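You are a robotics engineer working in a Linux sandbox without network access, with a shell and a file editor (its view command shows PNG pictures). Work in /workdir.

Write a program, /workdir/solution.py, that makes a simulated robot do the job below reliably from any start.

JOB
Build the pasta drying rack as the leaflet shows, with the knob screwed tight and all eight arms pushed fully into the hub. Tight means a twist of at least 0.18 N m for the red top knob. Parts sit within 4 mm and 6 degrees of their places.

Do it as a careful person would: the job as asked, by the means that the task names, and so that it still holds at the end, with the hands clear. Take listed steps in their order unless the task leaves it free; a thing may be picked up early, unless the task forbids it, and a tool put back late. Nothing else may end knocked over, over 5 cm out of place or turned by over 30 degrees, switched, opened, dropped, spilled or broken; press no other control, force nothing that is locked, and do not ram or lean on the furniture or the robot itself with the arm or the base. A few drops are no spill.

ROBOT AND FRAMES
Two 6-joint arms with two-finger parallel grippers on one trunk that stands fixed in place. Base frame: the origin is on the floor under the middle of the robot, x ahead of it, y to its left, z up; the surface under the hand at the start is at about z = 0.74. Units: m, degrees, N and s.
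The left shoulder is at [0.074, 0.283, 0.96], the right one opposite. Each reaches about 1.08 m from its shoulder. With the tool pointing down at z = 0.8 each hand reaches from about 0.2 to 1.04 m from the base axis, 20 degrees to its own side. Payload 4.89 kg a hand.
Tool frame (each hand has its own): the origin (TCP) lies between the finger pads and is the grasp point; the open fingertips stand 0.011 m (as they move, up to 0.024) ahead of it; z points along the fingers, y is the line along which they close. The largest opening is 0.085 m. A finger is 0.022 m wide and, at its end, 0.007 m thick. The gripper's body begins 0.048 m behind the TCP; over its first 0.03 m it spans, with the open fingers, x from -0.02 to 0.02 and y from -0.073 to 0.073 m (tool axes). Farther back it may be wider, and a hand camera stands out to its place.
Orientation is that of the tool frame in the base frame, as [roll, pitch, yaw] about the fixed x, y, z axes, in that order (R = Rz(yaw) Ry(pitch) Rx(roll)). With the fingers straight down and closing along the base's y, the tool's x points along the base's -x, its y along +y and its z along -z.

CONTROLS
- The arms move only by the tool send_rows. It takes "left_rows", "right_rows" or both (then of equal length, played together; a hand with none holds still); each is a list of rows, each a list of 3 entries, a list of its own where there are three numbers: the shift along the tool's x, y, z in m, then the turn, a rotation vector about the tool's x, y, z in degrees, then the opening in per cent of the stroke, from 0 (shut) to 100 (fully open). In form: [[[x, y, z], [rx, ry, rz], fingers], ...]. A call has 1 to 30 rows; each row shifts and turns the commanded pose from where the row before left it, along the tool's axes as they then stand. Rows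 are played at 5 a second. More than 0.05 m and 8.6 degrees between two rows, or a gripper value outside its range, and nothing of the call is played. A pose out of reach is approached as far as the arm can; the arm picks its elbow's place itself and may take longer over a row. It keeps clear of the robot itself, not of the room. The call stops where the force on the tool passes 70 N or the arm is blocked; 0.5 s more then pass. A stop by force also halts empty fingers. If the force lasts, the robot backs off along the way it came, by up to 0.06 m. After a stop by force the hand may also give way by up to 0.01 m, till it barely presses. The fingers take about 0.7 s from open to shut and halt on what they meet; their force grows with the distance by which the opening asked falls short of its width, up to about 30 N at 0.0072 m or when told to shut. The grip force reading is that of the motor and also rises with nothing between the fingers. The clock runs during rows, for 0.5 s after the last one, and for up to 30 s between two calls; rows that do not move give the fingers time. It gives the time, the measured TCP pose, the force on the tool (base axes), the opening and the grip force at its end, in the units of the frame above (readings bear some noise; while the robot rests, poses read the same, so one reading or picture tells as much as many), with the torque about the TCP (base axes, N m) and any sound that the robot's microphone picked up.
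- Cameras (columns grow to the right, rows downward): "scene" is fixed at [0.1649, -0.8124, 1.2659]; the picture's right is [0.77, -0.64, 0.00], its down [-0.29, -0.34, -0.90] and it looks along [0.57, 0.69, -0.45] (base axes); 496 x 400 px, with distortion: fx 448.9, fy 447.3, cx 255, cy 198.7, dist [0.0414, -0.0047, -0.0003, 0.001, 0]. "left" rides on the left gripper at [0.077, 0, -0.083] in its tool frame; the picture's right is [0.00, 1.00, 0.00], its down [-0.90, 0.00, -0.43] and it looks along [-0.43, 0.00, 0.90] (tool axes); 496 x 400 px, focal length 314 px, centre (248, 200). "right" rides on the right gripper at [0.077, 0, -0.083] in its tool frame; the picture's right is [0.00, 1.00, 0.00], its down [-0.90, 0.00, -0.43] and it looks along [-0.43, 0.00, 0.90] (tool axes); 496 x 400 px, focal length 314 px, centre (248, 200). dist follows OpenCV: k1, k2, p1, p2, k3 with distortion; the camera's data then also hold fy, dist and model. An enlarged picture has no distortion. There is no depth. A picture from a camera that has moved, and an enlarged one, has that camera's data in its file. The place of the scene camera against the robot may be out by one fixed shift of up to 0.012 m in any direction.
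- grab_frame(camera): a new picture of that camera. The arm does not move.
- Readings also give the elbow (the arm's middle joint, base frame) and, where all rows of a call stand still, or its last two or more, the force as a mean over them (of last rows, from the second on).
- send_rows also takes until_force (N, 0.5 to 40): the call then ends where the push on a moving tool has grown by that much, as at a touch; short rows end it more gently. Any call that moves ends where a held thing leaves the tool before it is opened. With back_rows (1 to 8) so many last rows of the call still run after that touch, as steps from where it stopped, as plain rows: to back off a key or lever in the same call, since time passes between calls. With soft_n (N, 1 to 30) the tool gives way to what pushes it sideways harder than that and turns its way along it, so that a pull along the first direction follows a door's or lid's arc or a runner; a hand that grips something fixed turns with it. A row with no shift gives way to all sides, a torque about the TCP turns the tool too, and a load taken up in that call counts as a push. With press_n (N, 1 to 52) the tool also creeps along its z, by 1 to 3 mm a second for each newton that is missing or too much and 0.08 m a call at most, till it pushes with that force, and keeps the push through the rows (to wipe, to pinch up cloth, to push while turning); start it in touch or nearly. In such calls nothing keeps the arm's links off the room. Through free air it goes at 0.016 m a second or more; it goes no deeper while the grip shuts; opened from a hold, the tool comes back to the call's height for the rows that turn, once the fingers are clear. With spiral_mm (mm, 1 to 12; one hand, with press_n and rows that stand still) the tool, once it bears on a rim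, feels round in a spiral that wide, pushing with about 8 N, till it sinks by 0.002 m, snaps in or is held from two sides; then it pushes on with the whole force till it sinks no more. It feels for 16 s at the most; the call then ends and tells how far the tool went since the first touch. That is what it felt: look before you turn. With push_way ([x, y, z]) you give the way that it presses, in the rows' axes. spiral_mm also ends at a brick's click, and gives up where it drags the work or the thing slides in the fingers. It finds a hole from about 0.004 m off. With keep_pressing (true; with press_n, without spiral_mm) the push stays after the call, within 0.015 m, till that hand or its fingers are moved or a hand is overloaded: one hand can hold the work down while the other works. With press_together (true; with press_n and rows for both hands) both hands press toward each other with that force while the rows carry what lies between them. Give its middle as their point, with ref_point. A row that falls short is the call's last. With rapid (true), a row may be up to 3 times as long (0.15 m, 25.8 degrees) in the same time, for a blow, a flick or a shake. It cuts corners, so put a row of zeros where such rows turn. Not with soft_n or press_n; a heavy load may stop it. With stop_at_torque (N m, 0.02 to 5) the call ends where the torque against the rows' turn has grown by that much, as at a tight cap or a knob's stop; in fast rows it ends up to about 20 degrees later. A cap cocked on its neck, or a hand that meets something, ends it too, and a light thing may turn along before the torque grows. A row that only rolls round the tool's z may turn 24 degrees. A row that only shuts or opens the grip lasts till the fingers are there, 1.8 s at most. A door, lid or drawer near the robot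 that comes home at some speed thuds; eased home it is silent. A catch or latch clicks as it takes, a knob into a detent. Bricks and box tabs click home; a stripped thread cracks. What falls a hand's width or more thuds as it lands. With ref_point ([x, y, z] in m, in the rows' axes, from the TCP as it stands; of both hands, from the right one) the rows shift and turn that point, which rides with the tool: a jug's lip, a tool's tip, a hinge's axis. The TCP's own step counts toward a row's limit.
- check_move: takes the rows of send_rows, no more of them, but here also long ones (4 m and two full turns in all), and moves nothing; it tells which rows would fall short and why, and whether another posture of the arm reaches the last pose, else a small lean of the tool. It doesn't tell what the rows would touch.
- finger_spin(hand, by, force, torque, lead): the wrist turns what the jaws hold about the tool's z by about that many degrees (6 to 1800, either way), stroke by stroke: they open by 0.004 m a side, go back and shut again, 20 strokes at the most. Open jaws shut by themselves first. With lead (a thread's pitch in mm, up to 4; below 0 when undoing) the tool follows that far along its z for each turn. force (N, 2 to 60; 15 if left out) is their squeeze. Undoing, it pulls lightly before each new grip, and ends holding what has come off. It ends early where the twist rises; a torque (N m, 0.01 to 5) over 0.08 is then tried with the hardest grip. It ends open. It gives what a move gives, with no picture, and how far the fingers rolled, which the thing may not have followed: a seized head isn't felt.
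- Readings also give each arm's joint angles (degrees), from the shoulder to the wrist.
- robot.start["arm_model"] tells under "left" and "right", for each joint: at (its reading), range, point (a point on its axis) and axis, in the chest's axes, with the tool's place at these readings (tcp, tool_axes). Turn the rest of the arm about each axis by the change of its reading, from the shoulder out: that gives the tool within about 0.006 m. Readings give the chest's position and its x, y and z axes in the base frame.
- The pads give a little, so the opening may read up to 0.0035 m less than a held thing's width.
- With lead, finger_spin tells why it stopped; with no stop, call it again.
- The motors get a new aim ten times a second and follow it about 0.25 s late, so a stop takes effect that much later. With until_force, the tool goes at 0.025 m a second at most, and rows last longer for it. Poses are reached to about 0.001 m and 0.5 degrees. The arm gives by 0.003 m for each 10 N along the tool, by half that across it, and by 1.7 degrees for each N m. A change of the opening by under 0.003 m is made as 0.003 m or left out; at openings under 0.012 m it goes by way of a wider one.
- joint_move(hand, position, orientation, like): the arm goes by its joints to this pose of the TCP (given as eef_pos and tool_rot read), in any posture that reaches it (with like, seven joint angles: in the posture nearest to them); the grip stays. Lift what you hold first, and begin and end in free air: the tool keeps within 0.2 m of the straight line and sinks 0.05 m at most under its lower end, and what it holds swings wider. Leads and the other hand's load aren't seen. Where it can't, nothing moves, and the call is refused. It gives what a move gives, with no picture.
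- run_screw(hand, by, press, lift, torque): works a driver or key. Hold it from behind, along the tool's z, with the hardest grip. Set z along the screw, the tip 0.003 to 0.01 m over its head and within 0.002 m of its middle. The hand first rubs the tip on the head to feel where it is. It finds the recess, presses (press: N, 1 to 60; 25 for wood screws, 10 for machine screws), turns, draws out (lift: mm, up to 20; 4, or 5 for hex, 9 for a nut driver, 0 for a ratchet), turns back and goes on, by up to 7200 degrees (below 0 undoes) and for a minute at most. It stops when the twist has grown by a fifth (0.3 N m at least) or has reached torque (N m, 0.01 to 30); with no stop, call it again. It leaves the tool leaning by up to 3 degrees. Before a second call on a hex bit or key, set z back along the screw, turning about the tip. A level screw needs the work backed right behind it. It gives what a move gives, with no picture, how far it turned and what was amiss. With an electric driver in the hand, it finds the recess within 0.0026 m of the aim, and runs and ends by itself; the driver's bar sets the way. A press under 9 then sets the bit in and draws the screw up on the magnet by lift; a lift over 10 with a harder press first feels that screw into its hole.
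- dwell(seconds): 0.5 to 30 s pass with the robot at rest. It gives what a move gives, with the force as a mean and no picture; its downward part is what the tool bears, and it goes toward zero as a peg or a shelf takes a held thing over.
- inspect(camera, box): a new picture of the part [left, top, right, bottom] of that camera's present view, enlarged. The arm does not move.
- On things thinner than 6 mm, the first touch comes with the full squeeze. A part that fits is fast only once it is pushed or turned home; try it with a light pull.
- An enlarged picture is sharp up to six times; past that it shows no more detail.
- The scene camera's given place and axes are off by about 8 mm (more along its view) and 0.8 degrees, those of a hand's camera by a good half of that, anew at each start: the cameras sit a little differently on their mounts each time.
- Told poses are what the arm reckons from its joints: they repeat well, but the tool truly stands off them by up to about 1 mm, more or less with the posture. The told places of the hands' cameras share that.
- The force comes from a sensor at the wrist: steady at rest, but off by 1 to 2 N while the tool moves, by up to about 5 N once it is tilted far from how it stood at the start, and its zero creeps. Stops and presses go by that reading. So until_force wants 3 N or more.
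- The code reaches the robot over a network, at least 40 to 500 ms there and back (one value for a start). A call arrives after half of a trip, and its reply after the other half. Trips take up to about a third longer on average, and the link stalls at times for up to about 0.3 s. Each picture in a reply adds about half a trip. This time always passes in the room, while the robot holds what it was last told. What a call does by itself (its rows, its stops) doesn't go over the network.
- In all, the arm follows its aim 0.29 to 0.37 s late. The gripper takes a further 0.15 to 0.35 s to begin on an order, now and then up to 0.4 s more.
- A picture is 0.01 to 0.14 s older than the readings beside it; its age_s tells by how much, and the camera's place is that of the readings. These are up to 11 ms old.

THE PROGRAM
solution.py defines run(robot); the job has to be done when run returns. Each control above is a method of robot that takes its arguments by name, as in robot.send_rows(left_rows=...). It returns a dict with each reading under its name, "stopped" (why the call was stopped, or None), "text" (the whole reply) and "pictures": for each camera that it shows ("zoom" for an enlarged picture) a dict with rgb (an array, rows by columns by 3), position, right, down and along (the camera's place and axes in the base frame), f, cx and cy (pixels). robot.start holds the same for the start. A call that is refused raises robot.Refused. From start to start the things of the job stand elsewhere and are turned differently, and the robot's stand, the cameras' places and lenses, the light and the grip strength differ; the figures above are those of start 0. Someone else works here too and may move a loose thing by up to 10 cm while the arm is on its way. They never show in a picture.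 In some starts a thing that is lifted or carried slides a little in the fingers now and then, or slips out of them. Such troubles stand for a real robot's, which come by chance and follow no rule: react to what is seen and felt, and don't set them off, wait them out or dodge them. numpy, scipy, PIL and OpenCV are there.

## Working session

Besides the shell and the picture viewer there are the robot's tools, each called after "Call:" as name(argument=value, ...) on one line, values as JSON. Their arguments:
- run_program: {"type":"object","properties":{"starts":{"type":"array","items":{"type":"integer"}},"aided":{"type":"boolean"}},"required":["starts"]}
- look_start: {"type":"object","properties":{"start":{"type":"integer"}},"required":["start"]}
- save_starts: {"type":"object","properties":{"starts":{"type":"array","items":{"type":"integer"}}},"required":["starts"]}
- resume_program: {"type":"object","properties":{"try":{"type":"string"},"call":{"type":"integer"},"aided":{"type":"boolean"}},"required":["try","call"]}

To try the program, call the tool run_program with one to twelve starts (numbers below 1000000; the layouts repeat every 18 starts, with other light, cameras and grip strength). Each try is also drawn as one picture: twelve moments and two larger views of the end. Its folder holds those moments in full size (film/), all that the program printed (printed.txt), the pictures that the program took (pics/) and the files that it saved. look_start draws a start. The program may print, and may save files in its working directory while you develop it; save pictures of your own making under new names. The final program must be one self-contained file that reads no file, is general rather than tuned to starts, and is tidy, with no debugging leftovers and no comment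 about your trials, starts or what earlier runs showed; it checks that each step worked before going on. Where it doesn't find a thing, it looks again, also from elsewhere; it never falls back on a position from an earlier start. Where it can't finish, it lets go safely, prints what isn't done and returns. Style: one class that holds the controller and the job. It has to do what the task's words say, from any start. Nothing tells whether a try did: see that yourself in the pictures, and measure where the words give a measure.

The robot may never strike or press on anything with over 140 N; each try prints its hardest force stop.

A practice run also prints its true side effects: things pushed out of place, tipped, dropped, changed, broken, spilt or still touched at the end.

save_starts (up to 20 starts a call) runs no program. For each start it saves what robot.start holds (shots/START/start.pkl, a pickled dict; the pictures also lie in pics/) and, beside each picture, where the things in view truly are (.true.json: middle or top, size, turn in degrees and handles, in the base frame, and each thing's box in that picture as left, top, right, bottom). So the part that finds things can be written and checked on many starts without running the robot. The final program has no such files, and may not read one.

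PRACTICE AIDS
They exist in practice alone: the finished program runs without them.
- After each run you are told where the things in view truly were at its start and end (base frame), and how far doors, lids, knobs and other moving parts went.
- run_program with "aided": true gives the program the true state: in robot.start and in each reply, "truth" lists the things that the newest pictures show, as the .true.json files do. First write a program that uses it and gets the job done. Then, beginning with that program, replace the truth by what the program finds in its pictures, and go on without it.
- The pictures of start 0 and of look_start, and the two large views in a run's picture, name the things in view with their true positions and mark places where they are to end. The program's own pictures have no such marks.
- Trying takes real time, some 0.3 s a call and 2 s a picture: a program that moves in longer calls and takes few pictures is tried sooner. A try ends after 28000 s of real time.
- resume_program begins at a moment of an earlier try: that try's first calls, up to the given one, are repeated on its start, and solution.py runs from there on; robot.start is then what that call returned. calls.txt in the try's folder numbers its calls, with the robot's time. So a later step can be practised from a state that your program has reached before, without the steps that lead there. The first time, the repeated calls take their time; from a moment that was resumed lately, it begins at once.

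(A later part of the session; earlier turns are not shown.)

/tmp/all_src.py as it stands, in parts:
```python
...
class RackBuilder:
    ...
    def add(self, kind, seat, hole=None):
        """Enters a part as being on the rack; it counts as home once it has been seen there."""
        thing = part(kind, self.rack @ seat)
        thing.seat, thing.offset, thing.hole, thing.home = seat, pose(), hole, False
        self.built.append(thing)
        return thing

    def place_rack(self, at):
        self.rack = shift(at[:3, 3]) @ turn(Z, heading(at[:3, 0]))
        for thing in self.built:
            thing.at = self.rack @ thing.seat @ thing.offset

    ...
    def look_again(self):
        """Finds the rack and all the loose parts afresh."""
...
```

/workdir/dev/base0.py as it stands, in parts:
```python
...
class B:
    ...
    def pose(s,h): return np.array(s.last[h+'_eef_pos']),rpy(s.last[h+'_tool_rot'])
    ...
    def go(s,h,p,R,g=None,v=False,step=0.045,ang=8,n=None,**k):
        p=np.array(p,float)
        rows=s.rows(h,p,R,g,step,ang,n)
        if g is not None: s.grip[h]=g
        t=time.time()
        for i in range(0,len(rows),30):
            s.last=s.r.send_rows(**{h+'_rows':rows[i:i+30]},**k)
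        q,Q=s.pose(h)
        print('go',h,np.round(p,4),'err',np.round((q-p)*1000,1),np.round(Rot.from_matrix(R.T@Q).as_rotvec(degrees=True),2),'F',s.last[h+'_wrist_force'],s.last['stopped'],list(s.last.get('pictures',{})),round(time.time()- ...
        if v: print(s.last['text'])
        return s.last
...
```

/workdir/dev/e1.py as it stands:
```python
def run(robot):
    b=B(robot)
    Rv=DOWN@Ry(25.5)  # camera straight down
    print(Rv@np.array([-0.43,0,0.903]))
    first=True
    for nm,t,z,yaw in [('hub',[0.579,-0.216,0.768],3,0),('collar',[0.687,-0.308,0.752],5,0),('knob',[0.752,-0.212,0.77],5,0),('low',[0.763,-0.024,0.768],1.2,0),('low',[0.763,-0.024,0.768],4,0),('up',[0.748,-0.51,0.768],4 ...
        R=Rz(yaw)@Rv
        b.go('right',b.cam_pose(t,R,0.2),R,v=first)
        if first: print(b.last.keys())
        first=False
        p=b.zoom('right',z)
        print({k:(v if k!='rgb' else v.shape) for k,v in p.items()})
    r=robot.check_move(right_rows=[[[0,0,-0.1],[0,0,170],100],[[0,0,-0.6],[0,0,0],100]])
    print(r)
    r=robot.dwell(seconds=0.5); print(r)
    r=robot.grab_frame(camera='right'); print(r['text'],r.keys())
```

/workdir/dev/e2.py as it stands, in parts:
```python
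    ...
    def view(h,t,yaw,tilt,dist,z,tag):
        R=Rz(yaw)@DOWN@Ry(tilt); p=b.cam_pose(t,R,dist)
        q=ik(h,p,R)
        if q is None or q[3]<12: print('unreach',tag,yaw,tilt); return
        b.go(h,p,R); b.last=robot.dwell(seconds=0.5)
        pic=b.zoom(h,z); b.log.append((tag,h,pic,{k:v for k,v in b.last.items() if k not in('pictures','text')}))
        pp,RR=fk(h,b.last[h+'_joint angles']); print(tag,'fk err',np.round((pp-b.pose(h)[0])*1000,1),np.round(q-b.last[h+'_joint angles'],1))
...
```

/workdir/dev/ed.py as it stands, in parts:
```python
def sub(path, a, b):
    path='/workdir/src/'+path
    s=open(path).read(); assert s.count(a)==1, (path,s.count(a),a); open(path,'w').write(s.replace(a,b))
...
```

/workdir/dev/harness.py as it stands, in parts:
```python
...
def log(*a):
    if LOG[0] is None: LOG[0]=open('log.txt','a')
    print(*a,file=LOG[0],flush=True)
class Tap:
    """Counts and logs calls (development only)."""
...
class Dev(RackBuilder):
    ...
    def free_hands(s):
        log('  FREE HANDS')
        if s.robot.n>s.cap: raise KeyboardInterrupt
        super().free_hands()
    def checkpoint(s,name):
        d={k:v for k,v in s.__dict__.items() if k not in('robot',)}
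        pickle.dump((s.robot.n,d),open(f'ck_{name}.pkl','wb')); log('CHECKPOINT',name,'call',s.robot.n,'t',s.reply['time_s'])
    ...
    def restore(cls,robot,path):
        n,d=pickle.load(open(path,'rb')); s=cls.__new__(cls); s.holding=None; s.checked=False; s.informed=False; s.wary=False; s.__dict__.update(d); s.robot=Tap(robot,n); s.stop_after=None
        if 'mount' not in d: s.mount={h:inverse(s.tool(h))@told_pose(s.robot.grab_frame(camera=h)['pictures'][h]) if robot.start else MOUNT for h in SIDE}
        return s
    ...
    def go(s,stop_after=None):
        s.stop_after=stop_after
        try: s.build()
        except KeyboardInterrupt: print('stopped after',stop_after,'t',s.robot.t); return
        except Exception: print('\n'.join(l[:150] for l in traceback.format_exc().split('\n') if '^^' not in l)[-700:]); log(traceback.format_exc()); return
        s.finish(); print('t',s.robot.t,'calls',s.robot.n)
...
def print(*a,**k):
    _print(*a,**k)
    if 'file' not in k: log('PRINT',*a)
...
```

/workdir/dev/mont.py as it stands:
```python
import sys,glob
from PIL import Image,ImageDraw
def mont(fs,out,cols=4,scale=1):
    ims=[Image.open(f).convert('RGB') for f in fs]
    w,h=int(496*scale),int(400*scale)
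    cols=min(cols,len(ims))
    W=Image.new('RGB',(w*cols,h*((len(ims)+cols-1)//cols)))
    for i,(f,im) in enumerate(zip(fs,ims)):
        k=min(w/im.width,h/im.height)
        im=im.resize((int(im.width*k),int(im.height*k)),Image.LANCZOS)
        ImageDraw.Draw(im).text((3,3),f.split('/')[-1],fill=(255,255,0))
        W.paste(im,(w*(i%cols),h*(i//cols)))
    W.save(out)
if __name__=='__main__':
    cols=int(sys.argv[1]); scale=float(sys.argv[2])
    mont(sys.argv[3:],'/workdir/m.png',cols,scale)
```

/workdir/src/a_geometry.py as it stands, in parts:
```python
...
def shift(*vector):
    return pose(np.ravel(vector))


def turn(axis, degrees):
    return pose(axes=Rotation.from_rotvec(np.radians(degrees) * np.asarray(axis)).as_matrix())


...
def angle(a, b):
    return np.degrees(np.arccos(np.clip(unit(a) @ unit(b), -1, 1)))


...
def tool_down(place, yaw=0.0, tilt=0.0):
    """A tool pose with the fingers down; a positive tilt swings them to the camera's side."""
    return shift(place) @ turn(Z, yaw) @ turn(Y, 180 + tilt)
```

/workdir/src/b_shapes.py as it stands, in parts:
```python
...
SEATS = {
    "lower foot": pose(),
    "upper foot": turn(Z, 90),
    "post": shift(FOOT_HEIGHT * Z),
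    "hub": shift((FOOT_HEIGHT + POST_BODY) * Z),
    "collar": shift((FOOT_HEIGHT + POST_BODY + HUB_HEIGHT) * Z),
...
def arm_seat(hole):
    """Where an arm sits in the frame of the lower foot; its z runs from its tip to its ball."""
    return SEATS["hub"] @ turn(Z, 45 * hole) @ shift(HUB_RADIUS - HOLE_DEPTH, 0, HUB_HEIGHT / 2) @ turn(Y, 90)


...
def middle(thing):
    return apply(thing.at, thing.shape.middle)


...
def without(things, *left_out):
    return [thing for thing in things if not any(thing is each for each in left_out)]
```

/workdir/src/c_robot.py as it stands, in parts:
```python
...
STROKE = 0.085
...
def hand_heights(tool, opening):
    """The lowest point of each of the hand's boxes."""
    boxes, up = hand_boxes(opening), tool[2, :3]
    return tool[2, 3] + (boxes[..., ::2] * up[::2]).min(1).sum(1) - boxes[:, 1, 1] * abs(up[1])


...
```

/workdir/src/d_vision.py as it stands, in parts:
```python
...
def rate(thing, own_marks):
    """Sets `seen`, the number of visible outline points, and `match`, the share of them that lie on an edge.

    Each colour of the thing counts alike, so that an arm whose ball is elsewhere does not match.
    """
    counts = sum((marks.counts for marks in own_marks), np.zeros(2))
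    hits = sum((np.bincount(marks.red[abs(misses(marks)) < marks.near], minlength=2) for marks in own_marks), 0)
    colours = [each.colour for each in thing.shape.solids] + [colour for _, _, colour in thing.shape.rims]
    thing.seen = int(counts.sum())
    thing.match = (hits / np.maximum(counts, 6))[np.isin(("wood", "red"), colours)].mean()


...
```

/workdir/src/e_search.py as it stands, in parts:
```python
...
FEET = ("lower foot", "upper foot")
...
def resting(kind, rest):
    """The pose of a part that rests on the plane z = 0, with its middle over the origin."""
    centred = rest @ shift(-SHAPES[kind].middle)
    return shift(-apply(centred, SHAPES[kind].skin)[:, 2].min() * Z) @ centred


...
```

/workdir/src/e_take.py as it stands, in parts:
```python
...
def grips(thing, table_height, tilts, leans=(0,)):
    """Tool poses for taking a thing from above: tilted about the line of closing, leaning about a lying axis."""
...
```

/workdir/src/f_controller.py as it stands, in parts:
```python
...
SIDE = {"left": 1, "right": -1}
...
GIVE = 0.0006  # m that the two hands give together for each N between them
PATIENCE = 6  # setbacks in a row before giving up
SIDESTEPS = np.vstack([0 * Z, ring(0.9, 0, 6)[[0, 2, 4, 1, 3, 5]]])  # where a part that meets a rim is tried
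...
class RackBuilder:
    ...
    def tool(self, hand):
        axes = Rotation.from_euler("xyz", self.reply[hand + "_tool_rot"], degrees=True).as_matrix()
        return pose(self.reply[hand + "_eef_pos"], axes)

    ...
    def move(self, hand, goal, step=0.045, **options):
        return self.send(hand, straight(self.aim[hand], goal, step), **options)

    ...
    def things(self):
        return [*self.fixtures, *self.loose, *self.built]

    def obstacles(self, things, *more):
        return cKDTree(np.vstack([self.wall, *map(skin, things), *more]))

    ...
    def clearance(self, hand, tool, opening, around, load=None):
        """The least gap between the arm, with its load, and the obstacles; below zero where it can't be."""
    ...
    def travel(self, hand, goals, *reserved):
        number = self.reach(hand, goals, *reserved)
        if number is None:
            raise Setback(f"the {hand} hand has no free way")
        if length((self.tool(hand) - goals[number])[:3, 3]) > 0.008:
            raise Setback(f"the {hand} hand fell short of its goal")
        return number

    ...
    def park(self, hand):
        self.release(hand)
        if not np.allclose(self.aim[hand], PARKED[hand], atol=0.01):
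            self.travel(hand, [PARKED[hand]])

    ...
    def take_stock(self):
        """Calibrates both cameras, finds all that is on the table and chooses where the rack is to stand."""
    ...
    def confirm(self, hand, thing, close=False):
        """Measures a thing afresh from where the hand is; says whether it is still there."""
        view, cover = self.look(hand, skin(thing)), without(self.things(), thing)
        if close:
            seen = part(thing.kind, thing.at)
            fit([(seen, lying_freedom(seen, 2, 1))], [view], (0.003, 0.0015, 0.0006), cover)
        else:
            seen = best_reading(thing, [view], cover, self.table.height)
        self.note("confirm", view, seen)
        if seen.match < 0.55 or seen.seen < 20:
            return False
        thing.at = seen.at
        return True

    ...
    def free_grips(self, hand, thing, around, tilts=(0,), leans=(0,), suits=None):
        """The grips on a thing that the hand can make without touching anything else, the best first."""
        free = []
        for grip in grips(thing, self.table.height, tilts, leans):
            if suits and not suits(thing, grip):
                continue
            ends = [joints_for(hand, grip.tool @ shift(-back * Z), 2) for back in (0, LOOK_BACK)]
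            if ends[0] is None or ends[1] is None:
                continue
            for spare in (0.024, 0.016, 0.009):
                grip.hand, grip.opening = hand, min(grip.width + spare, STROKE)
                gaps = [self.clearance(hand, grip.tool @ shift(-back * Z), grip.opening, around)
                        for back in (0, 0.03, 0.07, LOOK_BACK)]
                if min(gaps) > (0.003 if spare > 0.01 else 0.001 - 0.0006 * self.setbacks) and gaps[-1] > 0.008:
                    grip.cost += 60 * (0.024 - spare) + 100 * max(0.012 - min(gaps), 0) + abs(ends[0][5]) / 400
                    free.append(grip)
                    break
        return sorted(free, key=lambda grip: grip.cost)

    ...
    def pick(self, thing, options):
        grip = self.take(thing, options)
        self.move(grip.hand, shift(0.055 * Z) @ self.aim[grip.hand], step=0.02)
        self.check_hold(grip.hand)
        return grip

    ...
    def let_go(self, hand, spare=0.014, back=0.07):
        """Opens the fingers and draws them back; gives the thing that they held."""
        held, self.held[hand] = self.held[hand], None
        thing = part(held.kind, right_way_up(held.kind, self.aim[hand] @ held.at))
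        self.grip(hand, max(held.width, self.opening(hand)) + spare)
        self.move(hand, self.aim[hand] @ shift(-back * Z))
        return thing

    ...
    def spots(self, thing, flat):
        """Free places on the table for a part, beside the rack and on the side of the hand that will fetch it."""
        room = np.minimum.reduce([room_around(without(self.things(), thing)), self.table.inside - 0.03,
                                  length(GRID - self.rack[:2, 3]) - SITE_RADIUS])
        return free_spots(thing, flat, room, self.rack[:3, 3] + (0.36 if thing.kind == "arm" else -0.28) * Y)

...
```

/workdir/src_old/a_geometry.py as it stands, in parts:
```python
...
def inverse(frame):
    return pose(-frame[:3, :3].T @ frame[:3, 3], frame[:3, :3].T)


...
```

Call:
run_program(starts=[75,84])

```text
start 75: the program ran to its end; ended at 1336 s after 608 calls; force stops 0; side effects: none; picture: runs/061_start75/film.png
truly, at the start (base frame, m): lower rack foot middle [0.619, 0.044, 0.754], turned 70.0 degrees; upper rack foot middle [0.722, -0.158, 0.754], turned 78.0 degrees; turned rack post middle [0.881, -0.138, 0.757], turned 55.0 degrees; red rack hub middle [0.823, -0.378, 0.754], turned -12.0 degrees; wooden collar middle [0.855, -0.049, 0.746], turned -28.0 degrees; drying arm middle [0.725, 0.462, 0.761], turned 180.0 degrees; drying arm middle [0.781, 0.101, 0.746], turned -149.0 degrees; drying arm middle [0.835, 0.345, 0.746], turned 97.0 degrees; drying arm middle [0.784, 0.2, 0.746], turned 170.0 degrees; drying arm middle [0.725, 0.334, 0.761], turned 180.0 degrees; drying arm middle [0.673, 0.53, 0.746], turned -8.0 degrees; drying arm middle [0.725, 0.27, 0.761], turned 180.0 degrees; drying arm middle [0.627, 0.388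, 0.746], turned -89.0 degrees; red top knob middle [0.586, -0.406, 0.755], turned 170.0 degrees
truly, at the end (base frame, m): lower rack foot middle [0.671, -0.158, 0.754], turned -176.0 degrees; upper rack foot middle [0.671, -0.158, 0.754], turned 5.0 degrees; turned rack post middle [0.671, -0.158, 0.881], turned -177.0 degrees; red rack hub middle [0.671, -0.158, 0.982], turned 90.0 degrees; wooden collar middle [0.671, -0.158, 1.002], turned 67.0 degrees; drying arm middle [0.73, -0.099, 0.981], turned 45.0 degrees; drying arm middle [0.612, -0.099, 0.981], turned 135.0 degrees; drying arm middle [0.731, -0.218, 0.98], turned -45.0 degrees; drying arm middle [0.588, -0.158, 0.982], turned 180.0 degrees; drying arm middle [0.671, -0.242, 0.981], turned -90.0 degrees; drying arm middle [0.671, -0.075, 0.981], turned 90.0 degrees; drying arm middle [0.612, -0.217, 0.981], turned -135.0 degrees; drying arm middle [0.755, -0.158, 0.981], turned 0.0 degrees; red top knob middle [0.671, -0.158, 1.023], turned -90.0 degrees
stock [('upper foot', [0.712, -0.458, 0.754], 0), ('lower foot', [0.863, -0.513, 0.752], 0)]
Setback: the knob lies otherwise than it seemed from afar.
Setback: the left hand has lost what it held.
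Setback: the left hand has lost what it held.
The rack is built.

start 84: the program ran to its end; ended at 1490 s after 694 calls; force stops 0; side effects: none; picture: runs/061_start84/film.png
truly, at the start (base frame, m): lower rack foot middle [0.674, 0.006, 0.754], turned 170.0 degrees; upper rack foot middle [0.854, -0.233, 0.754], turned -53.0 degrees; turned rack post middle [0.887, -0.387, 0.757], turned -49.0 degrees; red rack hub middle [0.657, -0.138, 0.754], turned -4.0 degrees; wooden collar middle [0.614, -0.346, 0.746], turned 153.0 degrees; drying arm middle [0.841, 0.244, 0.746], turned -82.0 degrees; drying arm middle [0.613, 0.435, 0.746], turned -18.0 degrees; drying arm middle [0.725, 0.348, 0.761], turned 180.0 degrees; drying arm middle [0.789, 0.473, 0.746], turned 113.0 degrees; drying arm middle [0.725, 0.284, 0.761], turned 180.0 degrees; drying arm middle [0.602, 0.285, 0.746], turned -103.0 degrees; drying arm middle [0.702, 0.106, 0.746], turned 176.0 degrees; drying arm middle [0.725, 0.188, 0.761], turned 180.0 degrees; red top knob middle [0.594, -0.226, 0.755], turned 61.0 degrees
truly, at the end (base frame, m): lower rack foot middle [0.706, -0.124, 0.754], turned 4.0 degrees; upper rack foot middle [0.707, -0.124, 0.754], turned 5.0 degrees; turned rack post middle [0.707, -0.124, 0.881], turned -178.0 degrees; red rack hub middle [0.707, -0.124, 0.982], turned 90.0 degrees; wooden collar middle [0.706, -0.124, 1.002], turned -81.0 degrees; drying arm middle [0.648, -0.184, 0.981], turned -135.0 degrees; drying arm middle [0.737, 0.187, 0.752], turned 112.0 degrees; drying arm middle [0.79, -0.124, 0.982], turned 0.0 degrees; drying arm middle [0.765, -0.065, 0.982], turned 46.0 degrees; drying arm middle [0.707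, -0.208, 0.981], turned -90.0 degrees; drying arm middle [0.766, -0.183, 0.981], turned -45.0 degrees; drying arm middle [0.648, -0.065, 0.981], turned 135.0 degrees; drying arm middle [0.623, -0.125, 0.981], turned -180.0 degrees; red top knob middle [0.707, -0.124, 1.023], turned 139.0 degrees
stock [('upper foot', [0.726, -0.518, 0.754], 0), ('lower foot', [0.669, -0.333, 0.754], 0)]
Setback: the left hand has lost what it held.
Setback: the arm is not between the fingers.
Setback: the left hand has lost what it held.
Setback: the arm is not between the fingers.
Setback: the arm is not between the fingers.
Setback: the left hand has lost what it held.
Setback: the arm is not between the fingers.
Not done: push in arm 8, look the rack over.
```

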